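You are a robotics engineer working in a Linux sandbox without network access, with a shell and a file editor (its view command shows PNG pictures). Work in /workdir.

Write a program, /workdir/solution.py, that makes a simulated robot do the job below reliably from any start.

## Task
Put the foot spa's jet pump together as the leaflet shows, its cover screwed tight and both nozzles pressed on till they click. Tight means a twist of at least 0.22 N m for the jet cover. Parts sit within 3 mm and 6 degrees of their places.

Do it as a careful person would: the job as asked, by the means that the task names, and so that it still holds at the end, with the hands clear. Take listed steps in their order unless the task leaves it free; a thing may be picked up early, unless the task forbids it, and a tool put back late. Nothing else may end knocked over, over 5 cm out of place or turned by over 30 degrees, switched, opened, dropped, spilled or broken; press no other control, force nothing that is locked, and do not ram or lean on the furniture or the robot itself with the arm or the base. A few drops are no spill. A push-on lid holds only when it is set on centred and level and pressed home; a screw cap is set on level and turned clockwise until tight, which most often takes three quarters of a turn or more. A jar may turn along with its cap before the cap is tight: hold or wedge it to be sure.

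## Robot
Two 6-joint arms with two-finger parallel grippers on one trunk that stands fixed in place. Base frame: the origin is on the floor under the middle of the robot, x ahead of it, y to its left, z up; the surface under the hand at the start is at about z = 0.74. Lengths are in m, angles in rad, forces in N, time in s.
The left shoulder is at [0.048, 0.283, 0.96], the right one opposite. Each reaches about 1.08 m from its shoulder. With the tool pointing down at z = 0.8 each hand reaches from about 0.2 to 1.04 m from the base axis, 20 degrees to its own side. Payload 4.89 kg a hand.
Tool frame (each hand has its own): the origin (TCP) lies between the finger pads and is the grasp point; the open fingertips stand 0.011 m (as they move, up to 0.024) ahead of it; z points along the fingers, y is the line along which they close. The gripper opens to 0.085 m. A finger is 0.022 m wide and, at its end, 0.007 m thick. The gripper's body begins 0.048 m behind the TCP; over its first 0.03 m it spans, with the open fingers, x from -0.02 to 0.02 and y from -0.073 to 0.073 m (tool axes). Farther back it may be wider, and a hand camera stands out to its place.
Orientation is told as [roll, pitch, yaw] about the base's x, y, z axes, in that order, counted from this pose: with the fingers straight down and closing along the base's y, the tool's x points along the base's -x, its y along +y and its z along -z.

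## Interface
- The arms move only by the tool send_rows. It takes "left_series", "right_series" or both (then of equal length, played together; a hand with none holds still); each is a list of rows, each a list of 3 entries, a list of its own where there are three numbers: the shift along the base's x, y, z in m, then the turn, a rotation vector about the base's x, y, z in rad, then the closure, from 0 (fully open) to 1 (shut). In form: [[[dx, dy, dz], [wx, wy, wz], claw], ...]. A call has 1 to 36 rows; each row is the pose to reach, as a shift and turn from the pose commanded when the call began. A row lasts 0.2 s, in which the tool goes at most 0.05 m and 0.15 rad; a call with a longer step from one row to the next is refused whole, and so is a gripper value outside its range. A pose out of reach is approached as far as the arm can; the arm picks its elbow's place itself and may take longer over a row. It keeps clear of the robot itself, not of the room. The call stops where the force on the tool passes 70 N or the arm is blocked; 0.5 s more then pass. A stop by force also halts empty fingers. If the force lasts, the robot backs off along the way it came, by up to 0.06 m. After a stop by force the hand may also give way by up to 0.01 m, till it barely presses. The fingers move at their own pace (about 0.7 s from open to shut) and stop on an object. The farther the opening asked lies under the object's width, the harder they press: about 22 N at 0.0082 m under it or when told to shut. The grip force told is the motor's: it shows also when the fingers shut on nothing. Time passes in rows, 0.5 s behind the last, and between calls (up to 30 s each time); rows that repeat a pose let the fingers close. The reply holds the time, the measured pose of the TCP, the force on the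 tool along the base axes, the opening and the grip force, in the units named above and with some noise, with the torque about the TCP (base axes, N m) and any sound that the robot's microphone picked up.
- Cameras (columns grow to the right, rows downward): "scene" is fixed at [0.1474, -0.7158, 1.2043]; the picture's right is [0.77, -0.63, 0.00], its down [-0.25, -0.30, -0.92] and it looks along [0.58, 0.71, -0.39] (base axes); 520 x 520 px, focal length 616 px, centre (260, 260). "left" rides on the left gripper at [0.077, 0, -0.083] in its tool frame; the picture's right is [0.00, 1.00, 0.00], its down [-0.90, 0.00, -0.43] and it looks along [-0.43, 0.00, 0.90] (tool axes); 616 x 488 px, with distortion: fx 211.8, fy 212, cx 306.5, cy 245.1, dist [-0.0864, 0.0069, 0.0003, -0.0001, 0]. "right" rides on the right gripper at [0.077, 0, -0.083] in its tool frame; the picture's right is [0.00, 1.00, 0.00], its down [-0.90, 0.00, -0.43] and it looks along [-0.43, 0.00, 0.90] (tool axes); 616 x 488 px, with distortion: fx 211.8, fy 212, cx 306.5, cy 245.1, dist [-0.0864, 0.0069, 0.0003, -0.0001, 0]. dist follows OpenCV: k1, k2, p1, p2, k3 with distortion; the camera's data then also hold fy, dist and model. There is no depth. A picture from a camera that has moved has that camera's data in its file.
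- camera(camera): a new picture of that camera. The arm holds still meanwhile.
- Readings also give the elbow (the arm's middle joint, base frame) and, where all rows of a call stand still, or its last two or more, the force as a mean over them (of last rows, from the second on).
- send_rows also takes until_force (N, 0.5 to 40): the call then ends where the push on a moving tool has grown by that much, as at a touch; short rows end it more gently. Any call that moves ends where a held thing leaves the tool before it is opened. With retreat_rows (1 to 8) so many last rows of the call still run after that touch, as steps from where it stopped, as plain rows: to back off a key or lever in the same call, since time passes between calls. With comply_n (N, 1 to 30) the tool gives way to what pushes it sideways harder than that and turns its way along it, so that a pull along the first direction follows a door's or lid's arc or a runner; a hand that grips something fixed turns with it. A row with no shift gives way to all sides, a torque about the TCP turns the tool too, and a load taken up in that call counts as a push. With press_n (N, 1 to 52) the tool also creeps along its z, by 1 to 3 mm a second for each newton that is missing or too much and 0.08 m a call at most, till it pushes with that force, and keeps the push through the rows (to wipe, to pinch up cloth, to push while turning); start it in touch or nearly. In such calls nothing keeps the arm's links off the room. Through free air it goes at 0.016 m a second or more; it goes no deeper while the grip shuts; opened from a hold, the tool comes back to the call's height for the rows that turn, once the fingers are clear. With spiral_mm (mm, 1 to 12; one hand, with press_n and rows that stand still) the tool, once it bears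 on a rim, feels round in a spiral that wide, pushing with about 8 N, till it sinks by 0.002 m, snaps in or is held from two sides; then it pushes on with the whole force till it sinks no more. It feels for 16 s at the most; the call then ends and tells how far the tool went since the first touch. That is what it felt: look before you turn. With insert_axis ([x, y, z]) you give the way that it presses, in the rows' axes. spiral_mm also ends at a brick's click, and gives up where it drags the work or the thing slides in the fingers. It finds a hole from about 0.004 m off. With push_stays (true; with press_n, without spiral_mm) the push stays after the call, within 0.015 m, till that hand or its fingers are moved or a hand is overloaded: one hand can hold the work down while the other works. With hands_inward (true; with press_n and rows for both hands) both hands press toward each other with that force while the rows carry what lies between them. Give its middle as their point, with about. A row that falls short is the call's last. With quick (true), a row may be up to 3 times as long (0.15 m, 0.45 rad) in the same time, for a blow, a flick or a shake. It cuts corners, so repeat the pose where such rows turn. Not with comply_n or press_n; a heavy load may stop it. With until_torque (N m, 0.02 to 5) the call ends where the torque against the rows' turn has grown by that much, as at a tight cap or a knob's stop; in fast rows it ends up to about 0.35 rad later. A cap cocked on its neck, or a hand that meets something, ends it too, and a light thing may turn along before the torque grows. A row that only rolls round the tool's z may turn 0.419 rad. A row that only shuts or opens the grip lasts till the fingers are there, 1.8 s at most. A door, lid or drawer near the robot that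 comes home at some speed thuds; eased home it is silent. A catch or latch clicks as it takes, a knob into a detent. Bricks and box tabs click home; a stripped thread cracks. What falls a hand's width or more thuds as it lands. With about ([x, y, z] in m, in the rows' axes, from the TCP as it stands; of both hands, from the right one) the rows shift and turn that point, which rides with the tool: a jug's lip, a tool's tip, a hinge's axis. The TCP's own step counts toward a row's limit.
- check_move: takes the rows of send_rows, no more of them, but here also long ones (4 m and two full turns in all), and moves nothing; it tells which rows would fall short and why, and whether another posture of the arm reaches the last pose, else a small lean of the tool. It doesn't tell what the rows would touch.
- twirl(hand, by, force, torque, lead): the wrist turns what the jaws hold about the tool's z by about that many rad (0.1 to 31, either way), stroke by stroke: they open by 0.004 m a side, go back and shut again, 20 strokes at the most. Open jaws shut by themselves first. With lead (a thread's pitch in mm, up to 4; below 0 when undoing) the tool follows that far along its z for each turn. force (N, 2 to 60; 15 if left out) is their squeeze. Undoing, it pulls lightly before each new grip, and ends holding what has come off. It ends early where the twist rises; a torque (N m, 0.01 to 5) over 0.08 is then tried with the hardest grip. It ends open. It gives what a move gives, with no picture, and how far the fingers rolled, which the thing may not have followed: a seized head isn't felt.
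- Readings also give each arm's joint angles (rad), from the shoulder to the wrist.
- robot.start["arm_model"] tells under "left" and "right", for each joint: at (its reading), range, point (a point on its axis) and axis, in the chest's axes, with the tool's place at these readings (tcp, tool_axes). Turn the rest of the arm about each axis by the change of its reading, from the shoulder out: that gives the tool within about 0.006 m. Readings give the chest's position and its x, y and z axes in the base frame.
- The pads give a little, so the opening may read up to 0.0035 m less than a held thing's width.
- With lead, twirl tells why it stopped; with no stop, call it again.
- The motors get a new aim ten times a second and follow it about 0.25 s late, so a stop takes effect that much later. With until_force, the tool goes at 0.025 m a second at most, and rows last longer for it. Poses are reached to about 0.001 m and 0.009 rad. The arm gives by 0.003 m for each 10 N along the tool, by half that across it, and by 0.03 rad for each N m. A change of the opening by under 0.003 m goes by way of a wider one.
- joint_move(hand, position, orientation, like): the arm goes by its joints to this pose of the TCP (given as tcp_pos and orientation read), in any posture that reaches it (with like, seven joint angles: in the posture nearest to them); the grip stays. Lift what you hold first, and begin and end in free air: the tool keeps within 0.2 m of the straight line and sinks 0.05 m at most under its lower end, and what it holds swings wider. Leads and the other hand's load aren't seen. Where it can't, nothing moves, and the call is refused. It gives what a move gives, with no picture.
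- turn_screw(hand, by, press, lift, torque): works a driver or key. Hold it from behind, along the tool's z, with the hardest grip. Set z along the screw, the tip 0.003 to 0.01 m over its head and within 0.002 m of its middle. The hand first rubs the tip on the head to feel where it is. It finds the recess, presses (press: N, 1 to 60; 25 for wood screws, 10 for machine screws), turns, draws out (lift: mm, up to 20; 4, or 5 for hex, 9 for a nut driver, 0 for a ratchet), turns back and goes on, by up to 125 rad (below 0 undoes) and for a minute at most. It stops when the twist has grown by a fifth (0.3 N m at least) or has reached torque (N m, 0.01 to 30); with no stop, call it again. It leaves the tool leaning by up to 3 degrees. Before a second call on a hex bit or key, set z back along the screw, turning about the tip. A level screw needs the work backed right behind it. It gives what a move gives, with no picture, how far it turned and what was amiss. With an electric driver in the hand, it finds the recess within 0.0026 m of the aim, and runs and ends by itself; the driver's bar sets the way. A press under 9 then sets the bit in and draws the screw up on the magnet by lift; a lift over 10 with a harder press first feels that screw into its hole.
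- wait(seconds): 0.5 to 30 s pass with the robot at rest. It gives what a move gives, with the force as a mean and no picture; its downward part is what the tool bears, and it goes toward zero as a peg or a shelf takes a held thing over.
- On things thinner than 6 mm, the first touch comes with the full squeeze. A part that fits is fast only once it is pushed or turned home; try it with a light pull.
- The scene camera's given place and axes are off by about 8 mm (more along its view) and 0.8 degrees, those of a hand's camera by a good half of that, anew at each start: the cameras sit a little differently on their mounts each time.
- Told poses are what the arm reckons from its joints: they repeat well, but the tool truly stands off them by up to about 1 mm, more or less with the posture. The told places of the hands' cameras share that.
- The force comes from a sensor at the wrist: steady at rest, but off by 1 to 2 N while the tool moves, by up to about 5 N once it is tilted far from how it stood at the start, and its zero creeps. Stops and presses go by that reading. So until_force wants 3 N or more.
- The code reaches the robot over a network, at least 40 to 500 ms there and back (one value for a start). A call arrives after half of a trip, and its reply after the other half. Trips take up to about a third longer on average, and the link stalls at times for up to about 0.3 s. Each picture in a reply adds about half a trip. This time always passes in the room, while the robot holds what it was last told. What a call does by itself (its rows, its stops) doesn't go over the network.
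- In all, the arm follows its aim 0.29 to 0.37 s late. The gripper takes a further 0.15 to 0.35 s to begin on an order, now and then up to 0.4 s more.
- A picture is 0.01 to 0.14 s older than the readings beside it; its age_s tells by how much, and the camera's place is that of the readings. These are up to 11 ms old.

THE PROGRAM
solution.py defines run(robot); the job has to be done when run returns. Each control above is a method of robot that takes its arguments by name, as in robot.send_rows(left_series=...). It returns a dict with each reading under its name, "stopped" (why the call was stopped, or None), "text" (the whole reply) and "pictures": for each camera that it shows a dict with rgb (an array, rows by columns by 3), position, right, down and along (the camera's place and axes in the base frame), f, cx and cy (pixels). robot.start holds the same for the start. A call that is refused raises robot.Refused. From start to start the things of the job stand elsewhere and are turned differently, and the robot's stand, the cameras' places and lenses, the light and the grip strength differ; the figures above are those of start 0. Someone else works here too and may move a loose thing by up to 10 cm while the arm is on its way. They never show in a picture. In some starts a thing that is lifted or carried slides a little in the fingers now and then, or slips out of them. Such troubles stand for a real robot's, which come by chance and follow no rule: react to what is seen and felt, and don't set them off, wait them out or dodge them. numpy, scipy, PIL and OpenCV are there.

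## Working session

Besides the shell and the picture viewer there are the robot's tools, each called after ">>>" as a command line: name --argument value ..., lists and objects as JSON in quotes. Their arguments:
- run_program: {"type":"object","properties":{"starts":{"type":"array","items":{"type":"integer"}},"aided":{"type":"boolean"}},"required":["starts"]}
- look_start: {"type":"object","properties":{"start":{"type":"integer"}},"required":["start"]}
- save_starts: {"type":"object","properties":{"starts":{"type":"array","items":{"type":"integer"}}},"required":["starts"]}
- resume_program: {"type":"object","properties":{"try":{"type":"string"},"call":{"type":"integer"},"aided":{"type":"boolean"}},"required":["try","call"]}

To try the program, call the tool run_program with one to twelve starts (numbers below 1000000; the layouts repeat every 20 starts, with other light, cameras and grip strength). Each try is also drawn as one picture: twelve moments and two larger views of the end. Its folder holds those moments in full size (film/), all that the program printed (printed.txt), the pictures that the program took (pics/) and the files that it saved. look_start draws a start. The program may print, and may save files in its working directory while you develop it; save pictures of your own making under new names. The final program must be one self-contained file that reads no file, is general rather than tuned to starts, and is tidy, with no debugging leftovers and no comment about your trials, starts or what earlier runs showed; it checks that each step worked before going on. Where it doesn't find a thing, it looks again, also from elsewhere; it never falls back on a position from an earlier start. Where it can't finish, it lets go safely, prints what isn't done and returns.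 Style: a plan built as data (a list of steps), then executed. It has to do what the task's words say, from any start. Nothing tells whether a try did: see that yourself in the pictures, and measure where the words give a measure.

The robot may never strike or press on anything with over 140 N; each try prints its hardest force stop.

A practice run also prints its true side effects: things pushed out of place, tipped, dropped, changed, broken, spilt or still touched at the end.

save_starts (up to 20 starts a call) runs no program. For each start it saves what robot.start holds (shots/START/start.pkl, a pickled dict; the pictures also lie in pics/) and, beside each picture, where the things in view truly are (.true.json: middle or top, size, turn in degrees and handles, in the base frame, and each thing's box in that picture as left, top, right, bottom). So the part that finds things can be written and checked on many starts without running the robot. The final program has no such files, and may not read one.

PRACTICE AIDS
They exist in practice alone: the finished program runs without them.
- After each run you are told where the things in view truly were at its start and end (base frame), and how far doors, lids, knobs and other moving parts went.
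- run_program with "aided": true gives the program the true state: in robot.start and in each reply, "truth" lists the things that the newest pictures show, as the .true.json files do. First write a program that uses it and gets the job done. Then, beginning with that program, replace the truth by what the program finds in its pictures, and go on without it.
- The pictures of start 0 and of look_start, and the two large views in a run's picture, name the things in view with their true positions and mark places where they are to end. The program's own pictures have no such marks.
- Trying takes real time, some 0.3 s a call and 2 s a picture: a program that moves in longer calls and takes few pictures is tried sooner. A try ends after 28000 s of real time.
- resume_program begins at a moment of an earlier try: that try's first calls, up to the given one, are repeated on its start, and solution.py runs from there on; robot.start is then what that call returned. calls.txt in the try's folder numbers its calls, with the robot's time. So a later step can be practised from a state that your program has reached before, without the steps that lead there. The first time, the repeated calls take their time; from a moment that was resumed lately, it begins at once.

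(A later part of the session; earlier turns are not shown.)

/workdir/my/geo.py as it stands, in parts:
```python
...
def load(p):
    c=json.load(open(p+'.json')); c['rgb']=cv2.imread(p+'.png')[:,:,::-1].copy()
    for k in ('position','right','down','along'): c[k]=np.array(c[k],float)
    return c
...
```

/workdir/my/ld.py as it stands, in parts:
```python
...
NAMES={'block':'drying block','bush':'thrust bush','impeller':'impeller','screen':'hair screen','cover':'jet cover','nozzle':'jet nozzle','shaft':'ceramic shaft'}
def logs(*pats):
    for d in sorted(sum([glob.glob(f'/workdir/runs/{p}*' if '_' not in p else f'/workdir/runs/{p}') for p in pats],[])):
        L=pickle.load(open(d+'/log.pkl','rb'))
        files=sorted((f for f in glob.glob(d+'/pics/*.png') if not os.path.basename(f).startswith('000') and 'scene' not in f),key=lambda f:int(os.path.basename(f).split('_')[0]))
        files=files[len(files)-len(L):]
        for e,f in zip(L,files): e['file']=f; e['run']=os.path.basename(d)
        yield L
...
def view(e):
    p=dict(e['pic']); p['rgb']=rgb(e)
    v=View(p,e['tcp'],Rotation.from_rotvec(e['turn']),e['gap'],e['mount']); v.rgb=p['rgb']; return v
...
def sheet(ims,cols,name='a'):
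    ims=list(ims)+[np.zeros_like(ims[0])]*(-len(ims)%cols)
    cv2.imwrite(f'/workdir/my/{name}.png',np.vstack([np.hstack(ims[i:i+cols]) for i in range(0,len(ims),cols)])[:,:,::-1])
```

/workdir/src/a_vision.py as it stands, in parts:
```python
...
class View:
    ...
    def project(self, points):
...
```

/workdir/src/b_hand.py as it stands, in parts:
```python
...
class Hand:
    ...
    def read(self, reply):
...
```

```bash
cd /workdir && cat src/b_hand.py && cat src/c_job0.py && cat src/z_dev.py
```

```text
# ---------------------------------------------------------------- the arms

FULL_GAP = 0.085
MAX_STRETCH = 0.985
TRAVEL_Z = RIM_Z + 0.075            # a TCP height at which anything held clears the housing


class Trouble(Exception):
    """A step did not go as it should; it may be tried again."""


class Dropped(Trouble):
    """The held part has left the fingers."""


def pose(yaw, lean=0.0):
    """A hand's turn from straight down; lean tips the fingers away from the camera."""
    return Rotation.from_euler("yz", [-lean, yaw])


class Hand:
    """One arm. It keeps track of the commanded pose, from which all rows are counted."""

    def __init__(self, robot, side):
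        self.robot, self.side = robot, side
        self.read(robot.start)
        self.aim, self.turn = self.pos, self.measured_turn
        self.claw = 1 - min(1.0, self.gap / FULL_GAP)
        self.holding = False
        self.mount = None           # of its camera, see View
        self.housing = None         # the housing's axis as this arm reckons it
        self.rest = np.array([0.40, 0.60 if side == "left" else -0.60, 1.05])
        model = robot.start["arm_model"][side]
        joints, axes = np.array(model["point"]), np.array(model["axis"])
        self.shoulder = joints[0] + robot.start["chest position"]
        self.length = sum(np.linalg.norm(np.cross(joints[b] - joints[a], axes[1]))
                          for a, b in ((1, 3), (3, 4)))
        self.offset = (joints[6] - joints[0]) @ axes[1]
        self.wrist = abs((joints[6] - joints[4]) @ axes[5])
        self.tool = abs((model["tcp"] - joints[5]) @ axes[6])

    def read(self, reply):
        self.reply = reply
        self.pos = np.array(reply[f"{self.side}_tcp_pos"])
        self.measured_turn = Rotation.from_euler("xyz", reply[f"{self.side}_orientation"])
        self.gap = reply[f"{self.side}_finger_gap"]
        self.force = np.array(reply[f"{self.side}_wrist_force"])
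        self.twist = reply[f"{self.side}_moment"][2]
        return reply

    def bearing(self, place):
        """The yaw at which the wrist is in the middle of its range there."""
        x, y = np.asarray(place)[:2] - self.shoulder[:2]
        return np.arctan2(y, x) - np.arcsin(np.clip(self.offset / np.hypot(x, y), -1, 1))

    def stretch(self, pos, turn):
        """How far the arm is stretched at this pose; 1 is a straight elbow."""
        back = turn.apply(UP)
        wrist = pos + back * self.tool
        across = heading(self.bearing(wrist) + np.pi / 2)
        end = wrist - across * self.offset - unit(np.cross(across, back)) * self.wrist
        return np.linalg.norm(end - self.shoulder) / self.length

    def in_reach(self, pos, turn):
        """This place, drawn towards the shoulder as far as it has to be."""
        inward = unit(at(self.shoulder - pos, 0))
        while self.stretch(pos, turn) > MAX_STRETCH:
            pos = pos + 0.002 * inward
        return pos

    def slide(self, pos, turn, shares, **options):
        """Sends rows at these shares of the way to a pose; returns why they stopped, if so."""
        shift, swing = pos - self.aim, (turn * self.turn.inv()).as_rotvec()
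        return self.play(shift, swing, shares, **options)

    def play(self, shift, swing, shares, **options):
        rows = [[(shift * s).tolist(), (swing * s).tolist(), float(self.claw)] for s in shares]
        stopped = self.read(self.robot.send_rows(**{f"{self.side}_series": rows}, **options))["stopped"]
        share = 1.0
        if stopped:
            shares = np.linspace(0, 1, 2001)[:, None]
            turns = Rotation.from_rotvec(shares * swing) * self.turn * self.measured_turn.inv()
            off = np.linalg.norm(self.aim + shares * shift - self.pos, axis=1)
            share = shares[np.hypot(off, 0.1 * turns.magnitude()).argmin(), 0]
        self.aim = self.aim + share * shift
        self.turn = Rotation.from_rotvec(share * swing) * self.turn
        if self.holding and self.gap < 0.003:
            self.holding = False
            raise Dropped("it slipped out of the fingers")
        return stopped

    def move(self, pos, turn=None, gap=None, speed=0.22):
        """Goes straight through free air, starting and ending gently."""
        turn = self.turn if turn is None else turn
        if gap is not None:
            self.claw = 1 - gap / FULL_GAP
        angle = (turn * self.turn.inv()).magnitude()
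        yaws = [self.bearing(p) + wrap(t.as_euler("xyz")[2] - self.bearing(p))
                for p, t in ((self.aim, self.turn), (pos, turn))]
        steps = max(np.linalg.norm(pos - self.aim) / (0.2 * speed), angle / 0.14)
        if steps > 30 or abs(yaws[1] - yaws[0]) > 2.5:
            self.move((self.aim + pos) / 2, pose(np.mean(yaws) - yaws[0]) * self.turn, speed=speed)
            return self.move(pos, turn, speed=speed)
        pace = np.r_[0.5, np.ones(int(steps)), 0.5, 0.15]
        stopped = self.slide(pos, turn, np.cumsum(pace) / pace.sum())
        if stopped or np.linalg.norm(self.pos - self.aim) > 0.004:
            self.aim = self.pos
            raise Trouble(f"the {self.side} arm did not get where it was sent ({stopped})")

    def lower(self, pos, force=4.0, step=0.002):
        """Feels its way to a place; returns whether it touched something on the way."""
        count = int(np.clip(np.ceil(np.linalg.norm(pos - self.aim) / step), 1, 36))
        return bool(self.slide(pos, self.turn, np.arange(1, count + 1) / count, until_force=force))

    def travel(self, pos, turn, gap=None):
        """Goes over everything on the bench to a pose."""
        height = max(TRAVEL_Z, pos[2])
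        if self.aim[2] < TRAVEL_Z - 0.001:
            self.move(self.in_reach(at(self.aim, TRAVEL_Z), self.turn))
        self.move(self.in_reach(at(pos, height), turn), turn, gap)
        if pos[2] < height:
            self.move(pos)

    def set_gap(self, gap):
        self.claw, self.holding = 1 - gap / FULL_GAP, False
        self.slide(self.aim, self.turn, [0])

    def look(self):
        picture = self.robot.camera(camera=self.side)["pictures"][self.side]
        if self.mount is None:
            offset = np.asarray(picture["position"]) - self.pos
            self.mount = np.r_[[offset @ picture[k] for k in ("right", "down", "along")], 0, 0, 0]
        return View(picture, self.pos, self.turn, self.gap, self.mount)


@dataclass(frozen=True)
class Part:
    name: str
    height: float
    radius: float
    width: float
    grip: float
    seat: float
    entry: float
    edges: tuple

PARTS = {p.name: p for p in (
    Part("shaft", .038, .004, .008, .024, .799, .809, (Edge("far", 4.1, 37.3, "blue", -0.3), Edge("sides", 4.4, 15, "blue", -0.3, 36))),
    Part("bush", .009, .010, .020, .002, .809, .837, (Edge("far", 9.7, 9, "red", 0.5), Edge("all", 3.9, 9.5, "red", -0.3), Edge("sides", 9.7, 2, "red", 0.4, 9))),
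    Part("impeller", .022, .026, .018, .0155, .818, .837, (Edge("far", 25.7, 6.7, "blue", 0.3), Edge("near", 25.6, 4, "blue", 0.25), Edge("all", 3.9, 22, "blue", -0.2))),
    Part("screen", .017, .0395, .014, .006, .841, .847, (Edge("all", 39, 3, "grey", 0.08), Edge("far", 6.7, 17, "light", -0.25), Edge("sides", 6.8, 6, "light", -0.25, 16))),
    Part("cover", .028, .049, .040, .017, .844, .847, (Edge("far", 48.7, 11.7, "grey", 0.1), Edge("near", 49, 10, "grey", 0.1))),
    Part("nozzle", .018, .009, .015, .0105, .856, .862, (Edge("far", 7.5, 17.7, "light", -0.35), Edge("sides", 7.5, 11, "light", -0.3, 18), Edge("all", 2.6, 18.3, "light", -0.1))),
)}

def spouts(view, foot):
    """The cover's yaw and middle"""
    light = view.channel("light")
    angles = np.arange(0, np.pi, 0.015)
    mouths = foot + UP * SPOUT_TOP + SPOUT_ARM * heading(np.r_[angles, angles + np.pi])
    ring = lambda r: np.nan_to_num(view.sample(light, mouths[:, None] + r * MM * heading(around(12))))
    dark = np.sort(ring(3.8), 1)[:, :6].mean(1) - ring(1.2).mean(1)
    yaw = angles[dark.reshape(2, -1).sum(0).argmax()]
    res = [measure(view, (Edge("all", 2.7, 0, "light", -0.15),), foot + UP * SPOUT_TOP + s * SPOUT_ARM * heading(yaw), 0.002) for s in (1, -1)]
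    d = res[0][0] - res[1][0]
    note('spouts', yaw, np.arctan2(d[1], d[0]), np.linalg.norm(d), (res[0][0] + res[1][0]) / 2, res[0][1], res[1][1])
    return yaw

def run(robot):
    hands = [Hand(robot, s) for s in ("left", "right")]
    L, R = hands
    def use(h):
        for o in hands:
            if o is not h and np.linalg.norm(o.aim - o.rest) > 0.01: o.travel(o.rest, pose(o.bearing(o.rest)))
        return h
    use(L).travel(np.array([0.76, 0.08, 1.02]), pose(0))
    rough = spot(tag(L.look(), 'first'), 'housing'); note('housing', rough[:2]); H = rough[0][1]
    seen = {}
    def update(view):
        for n in PATCHES:
            if n == 'housing': continue
            f = [(s, xy) for s, xy in spot(view, n) if s > 0.68 and apart(xy, H) > 0.085 and not (n == 'nozzle' and any(apart(xy, q) < .04 for _, q in seen.get('screen', [])))]
            old = [(s * .99, xy) for s, xy in seen.get(n, []) if all(apart(xy, q) > 0.025 for _, q in f)]
            seen[n] = sorted(f + old, key=lambda t: -t[0])[:2 if n == 'nozzle' else 1]
    for h in (R, L):
        use(h); b = h.bearing(H); views = []; rims = []; c = H
        for ahead, z, yaw in ((0.05, 0.95, 0), (0, 0.89, 1.3), (0, 0.89, 0), (0, 0.89, -1.3)):
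            t = pose(b + yaw); p = h.in_reach(at(c, z) + ahead * heading(b), t)
            (h.move if views else h.travel)(p, t, FULL_GAP)
            v = tag(h.look(), 'cal'); rim, q = measure(v, RIM_EDGES, at(c, RIM_Z), 0.022, 0.015); views.append(v); rims.append(rim); c = np.mean(rims, 0); note('rim', rim, q)
        m0 = h.mount; h.mount, h.housing, q = fit_housing(views, rims, h.mount); H = h.housing
        note('cal', h.side, h.mount - m0, h.housing, q, h.stretch(at(H, .92), pose(0)))
        for d in ((0.2, 0.1), (0.02, 0.2)):
            t = pose(0); h.travel(h.in_reach(at(H + [d[0], d[1] if h is L else -d[1]], 1.0), t), t); update(tag(h.look(), 'survey'))
    note('seen', seen)
    spout_yaw = None; side = 1
    for name in ("shaft", "bush", "impeller", "screen", "cover", "nozzle", "nozzle"):
        part = PARTS[name]; key = 'block' if name == 'shaft' else name
        try:
          for attempt in range(3):
            if not seen[key]: raise Trouble('not seen')
            xy = seen[key][0][1]
            h = min(hands, key=lambda h: max(h.stretch(at(xy, .82), pose(0)), h.stretch(at(H, .92), pose(0)) + 0.04 * (name == 'nozzle')))
            if max(h.stretch(at(xy, .82), pose(0)), h.stretch(at(H, .92), pose(0)) + 0.04 * (name == 'nozzle')) > MAX_STRETCH: raise Trouble('reach')
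            use(h); b = h.bearing(xy)
            def cost(y): return abs(y - b) * .01 - min(0.11, apart(xy - 0.077 * heading(y)[:2], H)) - min(0.075, *[apart(xy + s * 0.05 * heading(y + np.pi / 2)[:2], H) for s in (1, -1)])
            yaw = min(b + np.arange(-2.4, 2.41, 0.2), key=cost); gap = part.width + 0.025
            h.travel(h.in_reach(at(xy, TRAVEL_Z), pose(yaw)), pose(yaw), FULL_GAP); v = tag(h.look(), 'high', name)
            f = [q for s, q in spot(v, key) if s > .65 and apart(q, xy) < 0.02]
            if not f: seen[key].pop(0); update(v); continue
            z0 = TABLE_Z + 0.006 * (name == 'shaft')
            foot, q = measure(v, part.edges, at(f[0], z0), 0.008); note('high', name, foot, q, true(name, foot))
            if name == 'cover':
                sy = spouts(v, foot); yaw = min([y for y in b + wrap(sy - b + np.array([0, np.pi])) if abs(y - b) < 2.8], key=cost)
                h.move(h.aim, pose(yaw))
            h.move(at(foot, z0 + part.height + 0.036), pose(yaw), FULL_GAP if name in ('cover', 'screen') else gap)
            v = tag(h.look(), 'low', name); foot, q = measure(v, part.edges, foot, 0.006); note('low', name, foot, q, true(name, foot))
            if q > 0.45: break
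            h.travel(h.in_reach(at(xy, 0.97), pose(yaw)), pose(yaw), FULL_GAP); seen[key].pop(0); update(tag(h.look(), 'again'))
          else: raise Trouble('not found')
          seen[key].pop(0)
          if name == 'cover': spouts(v, foot)
          zt = part.grip + tip_length(part.width)
          h.move(at(foot, h.aim[2] - 0.008), gap=gap)
          if h.lower(at(foot, z0 + zt), step=0.004): note('touched early', h.pos)
          tag(h.look(), 'down', name)
          h.set_gap(0); h.holding = True; tag(h.look(), 'gripped', name); note('gripped', h.gap, h.reply[h.side + '_finger_force'], held(h, name))
          hold = h.turn.inv().apply(foot - h.pos); hold[1] = 0
          h.move(h.in_reach(at(h.aim, TRAVEL_Z), h.turn)); tag(h.look(), 'lifted', name); note('lifted', held(h, name))
          goal = h.housing; b = h.bearing(goal); t = pose(b)
          if name == 'cover': t = pose(b + np.pi / 2)
          if name == 'nozzle':
              if spout_yaw is None: raise Trouble('no cover')
              side = -side; goal = goal + side * SPOUT_ARM * heading(spout_yaw)[:2]; t = pose(b + wrap(spout_yaw - b, np.pi))
          h.travel(at(goal, part.entry + 0.004) - t.apply(hold), t); tag(h.look(), 'over', name); note('over', held(h, name))
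          touched = h.lower(at(goal, part.seat - 0.004) - t.apply(hold), step=0.0015); note('placed', touched, (h.pos + t.apply(hold))[2] - part.seat, h.force, held(h, name))
          if name == 'nozzle':
              h.lower(h.aim - 0.025 * UP, 16, 0.001); note('pressed', (h.pos + t.apply(hold))[2], h.force, h.reply.get('heard'))
          if name == 'cover':
              for k in range(6):
                  st = h.play(-UP * 0.0015, -UP * np.pi, np.arange(1, 25) / 24, until_torque=0.15); tag(h.look(), 'stroke'); note('stroke', st, h.pos, h.force, h.twist, h.turn.as_euler('xyz'), h.reply[h.side + '_orientation'], true('cover'))
                  if st:
                      for j in range(10):
                          h.play(0 * UP, -UP * 0.03, [.5, 1]); note('tighten', h.twist, h.reply[h.side + '_orientation'][2], h.force)
                          if abs(h.twist) > 0.33: break
                      break
                  z = h.pos[2]; h.set_gap(0.052); h.move(at(goal, z + 0.012)); h.play(0 * UP, UP * np.pi, np.arange(1, 10) / 9); h.move(at(goal, z)); h.set_gap(0)
          h.set_gap(part.width + 0.008); h.move(at(h.aim, 0.905)); h.move(at(h.housing, 0.895 if name not in ('cover', 'nozzle') else 0.905), gap=FULL_GAP)
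          v = tag(h.look(), 'after', name); note('after', true(name, h.pos))
          h.move(h.in_reach(at(h.housing, 0.895) + 0.06 * heading(b), pose(b)), pose(b)); v = tag(h.look(), 'after2', name)
          if name == 'cover': spout_yaw = spouts(v, at(h.housing, 0.839))
        except Trouble as e:
            note('TROUBLE', name, e)
            if 'reach' in str(e): seen[key].pop(0)
            else:
                robot.wait(seconds=2); robot.camera(camera='scene'); note([t for t in _STATE['truth'] if t['name']==_NAMES[name]]); tag(h.look(), 'trouble', name); note(true(name, h.pos), h.pos, h.gap); h.set_gap(FULL_GAP); h.move(h.in_reach(at(h.aim, 0.95), h.turn)); tag(h.look(), 'trouble2', name)


# ======== development harness ========
import pickle as _pk, time as _time
_LOG = []; _STATE = {}
_NAMES = {'block':'drying block','bush':'thrust bush','impeller':'impeller','screen':'hair screen','cover':'jet cover','nozzle':'jet nozzle','shaft':'ceramic shaft'}
_F = open('notes.txt', 'w')
def _fmt(a):
    if isinstance(a, np.ndarray): return '[' + ' '.join(_fmt(x) for x in a.tolist()) + ']' if a.ndim else _fmt(float(a))
    if isinstance(a, (float, np.floating)): return '%.4g' % round(float(a), 4)
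    if isinstance(a, (list, tuple)): return '(' + ' '.join(_fmt(x) for x in a) + ')'
    if isinstance(a, dict): return '{' + ' '.join(f'{k}:{_fmt(x)}' for k, x in a.items()) + '}'
    return str(a)
def note(*a):
    _F.write('%d ' % _STATE.get('n', 0) + ' '.join(_fmt(x) for x in a) + '\n'); _F.flush()
def tag(view, *a):
    _LOG[-1]['tag'] = a
    return view
def true(name, near=None):
    T = [t for t in _STATE.get('truth') or [] if t['name'] == _NAMES[name]]
    if not T: return None
    t = min(T, key=lambda t: 0 if near is None else np.linalg.norm(np.array(t['centre']) - near))
    return (t['centre'], t['yaw'], t['tilt'])
def held(h, name):
    t = true(name, h.pos)
    return t and ((h.turn.inv().apply(np.array(t[0]) - h.pos) * 1000).round(1), t[2])
class _Spy:
    def __init__(s, r): s.r = r
    def __getattr__(s, k):
        f = getattr(s.r, k)
        if k in ('start', 'Refused'): return f
        def g(**kw):
            r = f(**kw); _STATE['n'] = _STATE.get('n', 0) + 1
            if k == 'camera': _STATE['truth'] = r.get('truth')
            ex = [l for l in r['text'].split('\n') if not l.startswith(('t:', 'left_', 'right_', 'chest', 'left joints', 'right joints', 'taken')) and 'changed by as much as' not in l]
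            if ex: note('  >>', ex)
            return r
        return g
_look = Hand.look
def _look2(self):
    import sys
    cam = self.robot.camera
    def grab(**kw):
        r = cam(**kw); _STATE['pic'] = r['pictures'][self.side]; return r
    self.robot.camera = grab
    try: v = _look(self)
    finally: del self.robot.camera
    p = dict(_STATE['pic']); p.pop('rgb')
    _LOG.append(dict(pic=p, n=_STATE['n'], tcp=self.pos, mount=self.mount, turn=self.turn.as_rotvec(), gap=self.gap, side=self.side, housing=self.housing, truth=_STATE['truth'], tag=(sys._getframe(1).f_code.co_name,)))
    return v
Hand.look = _look2
_run = run
def run(robot):
    t0 = _time.process_time()
    try: _run(_Spy(robot))
    finally:
        _pk.dump(_LOG, open('log.pkl', 'wb')); note('cpu', _time.process_time() - t0)
```

```bash
cd /workdir && cat my/ld.py && cat my/an1.py && ls my runs shots shots/0 shots/0/pics
```

```text
import sys,glob,pickle,os; sys.path.insert(0,'/workdir/src')
exec(open('/workdir/src/a_vision.py').read())
np.set_printoptions(precision=4,suppress=True,linewidth=170)
NAMES={'block':'drying block','bush':'thrust bush','impeller':'impeller','screen':'hair screen','cover':'jet cover','nozzle':'jet nozzle','shaft':'ceramic shaft'}
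def logs(*pats):
    for d in sorted(sum([glob.glob(f'/workdir/runs/{p}*' if '_' not in p else f'/workdir/runs/{p}') for p in pats],[])):
        L=pickle.load(open(d+'/log.pkl','rb'))
        files=sorted((f for f in glob.glob(d+'/pics/*.png') if not os.path.basename(f).startswith('000') and 'scene' not in f),key=lambda f:int(os.path.basename(f).split('_')[0]))
        files=files[len(files)-len(L):]
        for e,f in zip(L,files): e['file']=f; e['run']=os.path.basename(d)
        yield L
def rgb(e): return cv2.imread(e['file'])[:,:,::-1].copy()
def view(e):
    p=dict(e['pic']); p['rgb']=rgb(e)
    v=View(p,e['tcp'],Rotation.from_rotvec(e['turn']),e['gap'],e['mount']); v.rgb=p['rgb']; return v
def truth(e,name,near=None):
    T=[t for t in e['truth'] if t['name']==NAMES[name]]
    return min(T,key=lambda t:np.linalg.norm(np.array(t['centre'])-(e['tcp'] if near is None else near))) if T else None
def crop(v,P,size,n=200,marks=None,label=None):
    d=unit(np.array(P)-v.eye); ex=-unit(v.axes[:,0]-d*(d@v.axes[:,0])); ey=np.cross(d,ex)
    u,w=np.meshgrid(np.arange(n)-n/2,np.arange(n)-n/2)
    m=v.project(P+(u[...,None]*ex+w[...,None]*ey)*size/n).astype(np.float32)
    im=cv2.remap(v.rgb,m,None,cv2.INTER_CUBIC); im=np.ascontiguousarray((255*(im/255)**.65).astype(np.uint8))
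    if marks is not None:
        for q in marks:
            r=q-v.eye; r=r*np.linalg.norm(P-v.eye)/(r@d); a,b=int(round(r@ex*n/size+n/2)),int(round(r@ey*n/size+n/2))
            if 0<=a<n and 0<=b<n: im[b,a]=(255,255,0)
    if label: cv2.putText(im,label,(2,12),0,0.4,(255,255,0))
    return im
def sheet(ims,cols,name='a'):
    ims=list(ims)+[np.zeros_like(ims[0])]*(-len(ims)%cols)
    cv2.imwrite(f'/workdir/my/{name}.png',np.vstack([np.hstack(ims[i:i+cols]) for i in range(0,len(ims),cols)])[:,:,::-1])
import glob,re,sys,numpy as np
err={}
for d in sorted(sum([glob.glob(f'runs/{p}_*') for p in sys.argv[1:]],[])):
    name=None; H=[]; st=[]
    for l in open(d+'/notes.txt'):
        w=l.split(); nums=[float(x) for x in re.findall(r'-?\d+\.?\d*(?:e-?\d+)?',l)][1:]
        if w[1] in('high','low') and len(nums)>6:
            name=w[2]; e=(np.array(nums[:2])-nums[4:6])*1000
            if abs(e).max()<6: err.setdefault((w[1],name),[]).append([*e,nums[3]])
            else: print(d,l.strip())
        if w[1]=='gripped': H=[nums[-4:]]; F=nums[1]
        if w[1] in('lifted','over'): H.append(nums[-4:])
        if w[1]=='placed':
            H=np.array(H)
            if abs(H-H[0]).max()>1.9 or (abs(nums[0])>0.001 and name!='nozzle'): print(d,w[0],name,'F',F,H.tolist(),'seat',nums[0])
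        if w[1]=='stroke': st.append(nums[-2])
        if w[1]=='tighten': tq=nums[0]
        if w[1]=='after' and name=='cover': print(d,'F',F,'cover',st,nums[-2],'turn',(st[0]+180-nums[-2])%360+360,tq)
for k,v in sorted(err.items()): v=np.array(v); print(k,len(v),v.mean(0).round(2),v.std(0).round(2),v[:,2].min())
my:
a.png
an1.py
b.png
ba.py
ba2.py
ba3.py
base.py
cal0.pkl
cal0b.pkl
fitgeo.py
geo.py
ld.py
scenes_0.png
scenes_12.png
scenes_18.png
scenes_6.png
t_spot.py
tab.py

runs:
002_start0
003_start0
004_start0
005_start0
006_start0
007_start0
008_start0
009_start1
010_start10
010_start11
010_start2
010_start3
010_start4
010_start5
010_start6
010_start7
010_start8
010_start9
011_start12
011_start13
011_start14
011_start15
011_start16
011_start17
011_start18
011_start19
011_start20
011_start21
011_start22
011_start30

shots:
0
1
10
11
12
13
14
15
16
17
18
19
2
3
4
5
6
7
8
9

shots/0:
pics
start.pkl

shots/0/pics:
000_left.json
000_left.png
000_left.true.json
000_right.json
000_right.png
000_right.true.json
000_scene.json
000_scene.png
000_scene.true.json
```

```bash
cd /workdir && cat my/tab.py; python3 my/tab.py 2>&1 | head -60; cat shots/0/pics/000_scene.true.json | head -c 3000
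```

```text
import json,pickle,glob
for s in range(20):
    T={}
    for c in ['left','right','scene']:
        for t in json.load(open(f'shots/{s}/pics/000_{c}.true.json'))['things']:
            T[(t['name'],tuple(t['centre']))]=t
    d=pickle.load(open(f'shots/{s}/start.pkl','rb'))
    print(s,'L',d['left_tcp_pos'],d['left_orientation'],'R',d['right_tcp_pos'],d['right_orientation'],d['chest position'])
    print('    ',' '.join(f"{k[0].split()[-1]}({k[1][0]:.2f},{k[1][1]:.2f})" for k in sorted(T)), set((k[0].split()[-1],tuple(t['size']),t['tilt'],t['foot_top_z'][0]) for k,t in T.items()) if s in (0,1,7) else min(t['foot_top_z'][0] for t in T.values()))
0 L [0.566, 0.2393, 1.1329] [0.0, 0.0, 0.0] R [0.546, -0.2844, 1.0837] [0.0, 0.0, 0.0] [-0.0002, 0.0, 0.9599]
     shaft(0.70,0.12) block(0.70,0.12) screen(0.90,0.04) impeller(0.81,0.21) cover(0.67,-0.40) nozzle(0.76,-0.11) nozzle(0.81,-0.16) bush(0.68,0.19) {('cover', (0.098, 0.098, 0.028), 0, 0.74), ('nozzle', (0.018, 0.018, 0.018), 0, 0.74), ('bush', (0.02, 0.02, 0.009), 0, 0.74), ('impeller', (0.052, 0.052, 0.022), 0, 0.74), ('shaft', (0.008, 0.008, 0.038), 0, 0.746), ('block', (0.06, 0.06, 0.018), 0, 0.74), ('screen', (0.079, 0.079, 0.017), 0, 0.74)}
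1 L [0.5648, 0.3054, 1.1249] [0.0, 0.0, 0.0] R [0.6865, -0.2998, 1.044] [-0.002, -0.002, -0.003] [0.0001, 0.0, 0.9601]
     shaft(0.55,0.11) block(0.55,0.11) screen(0.66,-0.13) impeller(0.78,0.25) cover(0.69,-0.30) nozzle(0.53,-0.25) nozzle(0.75,-0.10) bush(0.61,0.38) {('cover', (0.098, 0.098, 0.028), 0, 0.74), ('nozzle', (0.018, 0.018, 0.018), 0, 0.74), ('bush', (0.02, 0.02, 0.009), 0, 0.74), ('impeller', (0.052, 0.052, 0.022), 0, 0.74), ('shaft', (0.008, 0.008, 0.038), 0, 0.746), ('block', (0.06, 0.06, 0.018), 0, 0.74), ('screen', (0.079, 0.079, 0.017), 0, 0.74)}
2 L [0.5475, 0.2295, 1.0818] [0.0, -0.001, 0.0] R [0.6185, -0.2811, 1.0631] [0.0, 0.0, -0.002] [-0.0001, 0.0, 0.9599]
     shaft(0.78,0.24) block(0.78,0.24) screen(0.64,-0.01) impeller(0.61,0.10) cover(0.86,-0.07) nozzle(0.73,-0.08) nozzle(0.79,-0.21) bush(0.89,0.07) 0.74
3 L [0.5307, 0.1803, 1.0799] [0.0, 0.0, -0.002] R [0.5955, -0.2037, 1.1211] [0.0, 0.0, -0.002] [0.0001, -0.0002, 0.9602]
     shaft(0.58,0.24) block(0.58,0.24) screen(0.81,0.28) impeller(0.71,-0.01) cover(0.67,-0.12) nozzle(0.77,-0.12) nozzle(0.83,0.10) bush(0.60,0.02) 0.74
4 L [0.6359, 0.3034, 1.0681] [0.0, 0.002, -0.002] R [0.5065, -0.2392, 1.1071] [0.002, 0.0, -0.002] [0.0001, 0.0, 0.9599]
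     shaft(0.79,0.13) block(0.79,0.13) screen(0.73,-0.10) impeller(0.62,0.20) cover(0.75,-0.25) nozzle(0.52,-0.10) nozzle(0.54,-0.06) bush(0.60,0.08) 0.74
5 L [0.5397, 0.1517, 1.1223] [0.0, 0.0, 0.0] R [0.5513, -0.3427, 1.1157] [0.0, 0.0, 0.0] [0.0, 0.0001, 0.9599]
     shaft(0.67,0.14) block(0.67,0.14) screen(0.81,-0.04) impeller(0.82,0.21) cover(0.76,-0.35) nozzle(0.57,-0.22) nozzle(0.81,-0.21) bush(0.66,0.20) 0.74
6 L [0.5589, 0.3135, 1.1293] [0.0, 0.0, 0.0] R [0.5435, -0.1358, 1.1079] [0.002, 0.0, -0.002] [0.0002, 0.0, 0.9601]
     shaft(0.56,0.14) block(0.56,0.14) screen(0.75,-0.12) impeller(0.80,0.29) cover(0.80,0.02) nozzle(0.61,-0.02) nozzle(0.69,-0.30) bush(0.65,0.39) 0.74
7 L [0.6525, 0.3031, 1.0892] [0.0, 0.0, 0.0] R [0.5296, -0.1836, 1.1189] [0.002, 0.0, -0.002] [0.0, -0.0001, 0.96]
     shaft(0.74,0.27) block(0.74,0.27) screen(0.55,0.07) impeller(0.50,0.28) cover(0.71,-0.05) nozzle(0.58,-0.27) nozzle(0.81,-0.05) leaflet(0.98,0.16) bush(0.79,0.08) {('leaflet', (0.42, 0.193, 0.265), 0, 0.74), ('cover', (0.098, 0.098, 0.028), 0, 0.74), ('nozzle', (0.018, 0.018, 0.018), 0, 0.74), ('bush', (0.02, 0.02, 0.009), 0, 0.74), ('impeller', (0.052, 0.052, 0.022), 0, 0.74), ('shaft', (0.008, 0.008, 0.038), 0, 0.746), ('block', (0.06, 0.06, 0.018), 0, 0.74), ('screen', (0.079, 0.079, 0.017), 0, 0.74)}
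8 L [0.5954, 0.2054, 1.0565] [-0.002, -0.004, -0.003] R [0.5039, -0.245, 1.0887] [0.001, 0.0, -0.002] [-0.0002, -0.0, 0.96]
     shaft(0.80,0.07) block(0.80,0.07) screen(0.82,-0.36) impeller(0.71,0.23) cover(0.82,-0.21) nozzle(0.59,-0.18) nozzle(0.59,0.01) bush(0.70,0.11) 0.74
9 L [0.5276, 0.2914, 1.0388] [0.002, 0.0, 0.002] R [0.5375, -0.1591, 1.0828] [0.0, 0.0, 0.0] [-0.0, -0.0001, 0.9601]
     shaft(0.73,0.29) block(0.73,0.29) screen(0.62,0.06) impeller(0.93,0.25) cover(0.88,-0.04) nozzle(0.71,-0.15) nozzle(0.73,-0.04) bush(0.70,0.20) 0.74
10 L [0.6386, 0.245, 1.078] [0.0, -0.002, -0.002] R [0.5345, -0.1686, 1.0415] [0.0, 0.0, -0.002] [0.0001, 0.0001, 0.96]
     shaft(0.69,0.17) block(0.69,0.17) screen(0.85,0.06) impeller(0.79,0.26) cover(0.59,-0.28) nozzle(0.84,-0.26) nozzle(0.85,-0.07) bush(0.74,0.31) 0.74
11 L [0.5259, 0.193, 1.034] [0.0, 0.002, -0.002] R [0.5306, -0.1807, 1.1321] [0.0, 0.0, 0.0] [-0.0, -0.0001, 0.9599]
     shaft(0.71,0.14) block(0.71,0.14) screen(0.66,-0.29) impeller(0.85,0.13) cover(0.79,-0.16) nozzle(0.59,-0.16) nozzle(0.85,-0.04) bush(0.60,-0.06) 0.74
12 L [0.5115, 0.2286, 1.0901] [-0.002, 0.002, -0.002] R [0.5142, -0.2232, 1.1236] [0.002, 0.0, -0.002] [-0.0002, 0.0001, 0.96]
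     shaft(0.55,0.19) block(0.55,0.19) screen(0.81,-0.05) impeller(0.68,-0.05) cover(0.51,0.04) nozzle(0.44,-0.08) nozzle(0.67,-0.23) bush(0.79,0.15) 0.74
13 L [0.5852, 0.2526, 1.0441] [-0.001, 0.0, -0.003] R [0.6096, -0.1797, 1.1206] [0.0, 0.0, 0.0] [-0.0, -0.0002, 0.96]
     shaft(0.59,0.16) block(0.59,0.16) screen(0.83,0.05) impeller(0.85,0.29) cover(0.81,-0.21) nozzle(0.59,-0.08) nozzle(0.61,0.01) bush(0.74,0.24) 0.74
14 L [0.6563, 0.3836, 1.1026] [0.0, 0.0, 0.0] R [0.6519, -0.1761, 1.0305] [0.0, 0.0, 0.0] [0.0001, 0.0001, 0.9601]
     shaft(0.76,0.22) block(0.76,0.22) screen(0.67,-0.25) impeller(0.89,0.28) cover(0.84,-0.13) nozzle(0.69,-0.10) nozzle(0.88,-0.23) bush(0.72,0.30) 0.74
15 L [0.5022, 0.2492, 1.1003] [0.0, 0.0, 0.0] R [0.5735, -0.1645, 1.0852] [0.002, 0.0, 0.002] [-0.0002, -0.0001, 0.9599]
     shaft(0.70,0.14) block(0.70,0.14) screen(0.65,-0.18) impeller(0.73,0.26) cover(0.80,-0.09) nozzle(0.57,-0.04) nozzle(0.74,-0.24) bush(0.59,0.13) 0.74
16 L [0.6408, 0.2597, 1.0947] [0.0, -0.002, 0.0] R [0.6511, -0.2787, 1.086] [0.0, 0.0, 0.0] [0.0001, -0.0001, 0.96]
     shaft(0.52,0.19) block(0.52,0.19) screen(0.46,-0.03) impeller(0.70,0.40) cover(0.86,-0.18) nozzle(0.58,-0.27) nozzle(0.81,0.04) leaflet(0.98,0.15) bush(0.67,0.26) 0.74
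17 L [0.6276, 0.2414, 1.1191] [0.0, 0.0, 0.0] R [0.548, -0.3363, 1.0681] [0.0, 0.0, 0.0] [0.0, 0.0001, 0.96]
     shaft(0.70,0.23) block(0.70,0.23) screen(0.94,-0.08) impeller(0.79,-0.08) cover(0.79,-0.20) nozzle(0.75,-0.32) nozzle(0.94,0.13) bush(0.91,0.29) 0.74
18 L [0.5723, 0.3507, 1.0897] [0.0, 0.0, 0.002] R [0.5474, -0.2281, 1.0429] [0.0, 0.0, 0.0] [-0.0, 0.0001, 0.96]
     shaft(0.79,0.16) block(0.79,0.16) screen(0.73,-0.24) impeller(0.67,0.27) cover(0.57,-0.17) nozzle(0.63,-0.04) nozzle(0.83,-0.02) bush(0.55,0.03) 0.74
19 L [0.6185, 0.3854, 1.0703] [0.0, 0.0, 0.0] R [0.5503, -0.1077, 1.1062] [0.0, -0.002, 0.0] [-0.0001, 0.0, 0.9599]
     shaft(0.59,0.27) block(0.59,0.27) screen(0.84,0.21) impeller(0.78,0.47) cover(0.71,-0.02) nozzle(0.83,-0.05) nozzle(0.89,-0.17) bush(0.77,0.35) 0.74
{"time_s": 0.0, "things": [{"name": "ceramic shaft", "centre": [0.705, 0.116, 0.765], "size": [0.008, 0.008, 0.038], "yaw": -80.0, "tilt": 0, "foot_top_z": [0.746, 0.784], "box": [215, 260, 219, 276]}, {"name": "thrust bush", "centre": [0.683, 0.189, 0.744], "size": [0.02, 0.02, 0.009], "yaw": 89.0, "tilt": 0, "foot_top_z": [0.74, 0.749], "box": [179, 267, 190, 276]}, {"name": "impeller", "centre": [0.812, 0.211, 0.751], "size": [0.052, 0.052, 0.022], "yaw": 168.0, "tilt": 0, "foot_top_z": [0.74, 0.762], "box": [221, 242, 247, 259]}, {"name": "hair screen", "centre": [0.897, 0.035, 0.748], "size": [0.079, 0.079, 0.017], "yaw": -107.0, "tilt": 0, "foot_top_z": [0.74, 0.757], "box": [305, 263, 348, 281]}, {"name": "jet cover", "centre": [0.674, -0.395, 0.754], "size": [0.098, 0.098, 0.028], "yaw": -150.0, "tilt": 0, "foot_top_z": [0.74, 0.768], "box": [405, 406, 494, 470]}, {"name": "jet nozzle", "centre": [0.813, -0.164, 0.749], "size": [0.018, 0.018, 0.018], "yaw": -127.0, "tilt": 0,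 "foot_top_z": [0.74, 0.758], "box": [372, 315, 384, 330]}, {"name": "jet nozzle", "centre": [0.756, -0.108, 0.749], "size": [0.018, 0.018, 0.018], "yaw": -92.0, "tilt": 0, "foot_top_z": [0.74, 0.758], "box": [320, 312, 331, 327]}, {"name": "drying block", "centre": [0.705, 0.116, 0.749], "size": [0.06, 0.06, 0.018], "yaw": -80.0, "tilt": 0, "foot_top_z": [0.74, 0.758], "box": [193, 266, 241, 294]}]}
```

View /workdir/start0/pics/000_scene.png

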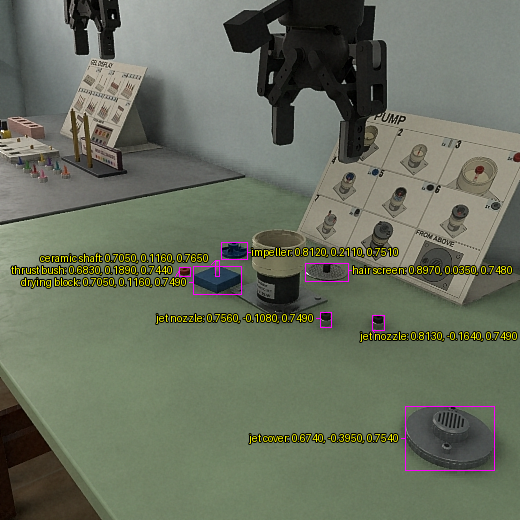

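```bash
cd /workdir && cat runs/011_start22/notes.txt | cut -c1-220; cat runs/011_start22/printed.txt | head; ls runs/011_start22
```

```text
3 housing ((0.826 [0.748 0.056]))
6 rim [0.7545 0.0585 0.8462] 0.8073
8 rim [0.7569 0.057 0.8466] 0.9325
10 rim [0.7547 0.0589 0.8463] 0.908
12 rim [0.756 0.0613 0.8464] 0.9264
12 cal right [-0.002 0.0022 0.0013 -0.0009 0.0087 -0.0015] [0.757 0.0593] 0.8854 0.9334
20 rim [0.7482 0.0594 0.8493] 0.8646
22 rim [0.7538 0.0512 0.8493] 0.9816
24 rim [0.7482 0.0599 0.8496] 0.8957
26 rim [0.7555 0.0673 0.8496] 0.9697
26 cal left [0.0026 0.0066 0.006 0.0008 -0.0062 0.0081] [0.7568 0.0589] 0.8802 0.8604
31 seen {block:((0.9798 [0.776 0.24])) bush:((0.9381 [0.894 0.064])) impeller:((0.9093 [0.608 0.106])) screen:((0.9836 [0.64 -0.012])) cover:((0.7911 [0.854 -0.076])) nozzle:((0.9804 [0.79 -0.214]) (0.9701 [0.732 -0.082]
33 high shaft [0.7748 0.2389 0.746] 1 ((0.775 0.241 0.765) -74 0)
35 low shaft [0.7751 0.2401 0.746] 1 ((0.775 0.241 0.765) -74 0)
40 gripped 0.0081 40.4 ([-0.4 1.4 -29.1] 0)
42 lifted ([-0.1 1.1 -28.9] 0)
45 over ([0.7 0.7 -28.8] 0)
46 placed True 0.0001 [0 0.1 1.2] ([1.2 0.6 -15.2] 0)
50 after ((0.757 0.06 0.818) -88 0)
55 high bush [0.8938 0.0641 0.74] 1 ((0.894 0.065 0.744) 30 0)
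57 low bush [0.8942 0.0639 0.74] 1 ((0.894 0.065 0.744) 30 0)
62 gripped 0.02 40.4 ([-0.9 1.1 -20.8] 0)
64 lifted ([-0.4 0.9 -21.8] 0)
67 over ([-0 1.4 -20.4] 0)
68 placed True -0.0001 [0.4 0 1.7] ([-0.1 1 11.3] 0)
72 after ((0.757 0.06 0.813) 73 0)
77 high impeller [0.6061 0.1044 0.74] 1 ((0.607 0.105 0.751) 168 0)
79 low impeller [0.6062 0.1044 0.74] 0.8917 ((0.607 0.105 0.751) 168 0)
84 gripped 0.0179 40.5 ([0 0.9 -28.6] 0)
86 lifted ([0.7 0.7 -29] 0)
89 over ([0.2 0.5 -28.4] 0)
90 placed True 0.0003 [0 0.1 0.3] ([-0.4 0.4 -5.9] 0)
94 after ((0.758 0.059 0.829) 169 0)
99 high screen [0.6383 -0.0121 0.74] 0.8074 ((0.64 -0.012 0.748) 5 0)
101 low screen [0.6387 -0.0122 0.74] 0.8667 ((0.64 -0.012 0.748) 5 0)
106 gripped 0.014 41.2 ([0.1 0.5 -20.9] 0)
108 lifted ([0.9 0.5 -20.9] 0)
111 over ([0.6 1.4 -20.8] 0)
112 placed True -0.0002 [0.1 0 1.8] ([0.8 1.5 -10.7] 0)
116 after ((0.758 0.06 0.85) 13 0)
122 high cover [0.8555 -0.0736 0.74] 0.9583 ((0.856 -0.073 0.754) 43 0)
122 spouts 0.765 0.757 0.072 [0.8553 -0.0735 0.761] 1 1
125 low cover [0.8553 -0.0738 0.74] 0.8085 ((0.856 -0.073 0.754) 43 0)
125 spouts 0.75 0.7568 0.0712 [0.8551 -0.0742 0.761] 1 1
130 gripped 0.04 40.3 ([-0.2 0.3 -25.7] 0)
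132 lifted ([-0.1 0.2 -26.3] 0)
135 over ([-0.2 0.1 -25.1] 0)
136 placed True -0.0001 [-0.2 -1.3 0.1] ([0.5 -0.1 -18.6] 0)
138 stroke None [0.7573 0.0592 0.8821] [0.4 -4.5 0.9] 0.05 [0 0 -1.127] (0 -0.007 -1.127) ((0.757 0.06 0.856) -66 0)
145 stroke None [0.7575 0.0591 0.8809] [3.5 0.1 -0.2] 0.09 [0 0 -1.127] (-0.003 -0.007 -1.122) ((0.757 0.06 0.855) 114 0)
151   >> (stopped in row 24 (right hand): the torque grew by the amount asked; the commanded pose is now the measured one)
152 stroke stopped in row 24 (right hand): the torque grew by the amount asked; the commanded pose is now the measured one [0.7574 0.0593 0.88] [-0.3 -0.3 -0.5] -0.2 [0 0 -0.8053] (0 -0.007 -0.805) ((0.757 0.06 0.853) -4
153 tighten 0.26 -0.824 [0 -1.1 -1.1]
154 tighten 0.29 -0.85 [-0.5 -0.9 -0.8]
155 tighten 0.29 -0.88 [-0.1 -1.2 -0.5]
156 tighten 0.32 -0.909 [0.1 -0.8 0.2]
157 tighten 0.34 -0.935 [0.4 -0.9 -0.6]
161 after ((0.757 0.06 0.853) -55 0)
163 spouts 2.175 2.179 0.0713 [0.7568 0.0591 0.86] 1 1
166 high nozzle [0.7916 -0.2159 0.74] 0.9322 ((0.792 -0.215 0.749) 108 0)
168 low nozzle [0.792 -0.2154 0.74] 1 ((0.792 -0.215 0.749) 108 0)
173 gripped 0.0152 40.7 ([-0.1 -0.3 -25.9] 1)
175 lifted ([0.1 0.6 -26] 1)
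178 over ([0.1 0.3 -25.3] 1)
179 placed True 0.0012 [0 -1 0.3] ([-0.1 0.6 -16.1] 1)
180   >> (heard: snap)
180 pressed 0.8511 [-0.8 -0.5 0.6] snap
184 after ((0.778 0.03 0.86) 48 0)
190 high nozzle [0.7322 -0.0855 0.74] 1 ((0.733 -0.084 0.749) 26 0)
192 low nozzle [0.7324 -0.0848 0.74] 0.918 ((0.733 -0.084 0.749) 26 0)
197 gripped 0.0152 40.3 ([0.1 1.1 -25.9] 0)
199 lifted ([0.4 1.1 -26.1] 0)
202 over ([-0.4 1.1 -26.1] 0)
203 placed True 0.0014 [0.3 -0.2 0.5] ([0.1 0.9 -17.3] 0)
204   >> (heard: snap)
204 pressed 0.8513 [-0.2 0.1 1.4] snap
208 after ((0.778 0.03 0.86) 48 0)
210 cpu 7.341
calls.txt
film
film.png
log.pkl
notes.txt
pics
printed.txt
solution.py
```

```bash
cd /workdir && cat > my/t1.py <<'E'
exec(open('/workdir/my/ld.py').read())
ims=[]
for L in logs('009','010','011'):
    lf=[t for e in L for t in (e['truth'] or []) if 'leaflet' in t['name']]
    H=[e['housing'] for e in L if e['housing'] is not None][-1]
    print(L[0]['run'],H.round(3),lf and (lf[0]['centre'],lf[0]['yaw']), set(t['name'] for e in L for t in e['truth'])-set(NAMES.values()))
    e=L[0]; e['mount']=[x['mount'] for x in L if x['side']=='left'][-1]; v=view(e)
    x,y=np.meshgrid(np.arange(0.12,-0.12,-0.001),np.arange(0.12,-0.12,-0.001),indexing='ij')
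    P=np.stack([x+H[0],y+H[1],0*x+.744],-1)
    im=cv2.remap(v.rgb,v.project(P).astype(np.float32),None,cv2.INTER_CUBIC); im=np.ascontiguousarray((255*(im/255)**.7).astype(np.uint8)); cv2.putText(im,L[0]['run'],(2,12),0,0.4,(255,255,0)); ims.append(im)
sheet(ims[:20],5)
d=pickle.load(open('shots/0/start.pkl','rb')); print(d['arm_model']['left'])
E
python3 my/t1.py
```

```text
009_start1 [0.658 0.059] ([0.969, 0.04, 0.873], -93.0) {'leaflet'}
010_start10 [0.707 0.06 ] ([1.028, 0.038, 0.873], -88.0) {'leaflet'}
010_start11 [ 0.707 -0.04 ] ([1.027, 0.009, 0.873], -92.0) {'leaflet'}
010_start2 [0.757 0.06 ] ([1.081, 0.06, 0.873], -90.0) {'leaflet'}
010_start3 [0.707 0.11 ] ([1.03, 0.146, 0.873], -91.0) {'leaflet'}
010_start4 [0.706 0.06 ] ([0.996, 0.049, 0.873], -90.0) {'leaflet'}
010_start5 [ 0.706 -0.04 ] ([1.0, -0.095, 0.873], -81.0) {'leaflet'}
010_start6 [0.657 0.11 ] ([0.981, 0.11, 0.873], -90.0) {'leaflet'}
010_start7 [0.657 0.16 ] ([0.981, 0.16, 0.873], -90.0) {'pleated filter', 'leaflet'}
010_start8 [ 0.707 -0.04 ] ([1.019, -0.033, 0.873], -89.0) {'leaflet'}
010_start9 [0.757 0.111] ([1.081, 0.11, 0.873], -90.0) {'leaflet'}
011_start12 [0.656 0.059] ([0.981, 0.06, 0.873], -90.0) {'leaflet'}
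011_start13 [0.707 0.109] ([1.033, 0.098, 0.873], -90.0) {'leaflet'}
011_start14 [0.707 0.06 ] ([1.031, 0.06, 0.873], -90.0) {'leaflet'}
011_start15 [0.707 0.01 ] ([1.001, 0.027, 0.873], -86.0) {'leaflet'}
011_start16 [0.657 0.06 ] ([0.98, 0.149, 0.873], -91.0) {'leaflet'}
011_start17 [0.807 0.06 ] ([1.099, 0.122, 0.873], -90.0) {'leaflet'}
011_start18 [0.707 0.06 ] ([0.963, 0.082, 0.873], -91.0) {'leaflet'}
011_start19 [0.707 0.16 ] ([1.031, 0.16, 0.873], -90.0) {'leaflet'}
011_start20 [0.757 0.01 ] ([1.076, 0.006, 0.873], -91.0) {'leaflet'}
011_start21 [0.657 0.06 ] ([0.969, 0.04, 0.873], -93.0) {'leaflet'}
011_start22 [0.757 0.059] ([1.081, 0.06, 0.873], -90.0) {'leaflet'}
011_start30 [0.707 0.06 ] ([1.028, 0.038, 0.873], -88.0) {'leaflet'}
{'at': [0.09006, 0.0665, 0.0, 1.52734, 1.59401, 1.57045, 0.08988], 'range': [[-2.96706, 2.96706], [-1.65806, 1.95477], [0.0, 0.0], [0.03491, 2.86234], [-1.15192, 4.76475], [-2.96706, 2.96706], [-3.05433, 3.05433]], 'point': [[0.06, 0.42, 0.0], [0.0476, 0.2826, 0.0], [0.0476, 0.2826, 0.0], [0.0875, 0.4105, 0.4241], [0.4778, 0.3752, 0.415], [0.4664, 0.2487, 0.415], [0.566, 0.2397, 0.315]], 'axis': [[0.0, 0.0, -1.0], [0.0899, 0.9959, 0.0], [0.0, 0.0, 0.0], [0.0899, 0.9959, 0.0], [-0.0899, -0.9959, 0.0], [0.9959, -0.0899, 0.0], [0.0, 0.0004, 1.0]], 'slides': [False, False, False, False, False, False, False], 'tcp': [0.566, 0.2397, 0.173], 'tool_axes': [[-1.0, 0.0002, 0.0], [0.0002, 1.0, -0.0004], [0.0, -0.0004, -1.0]]}
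```

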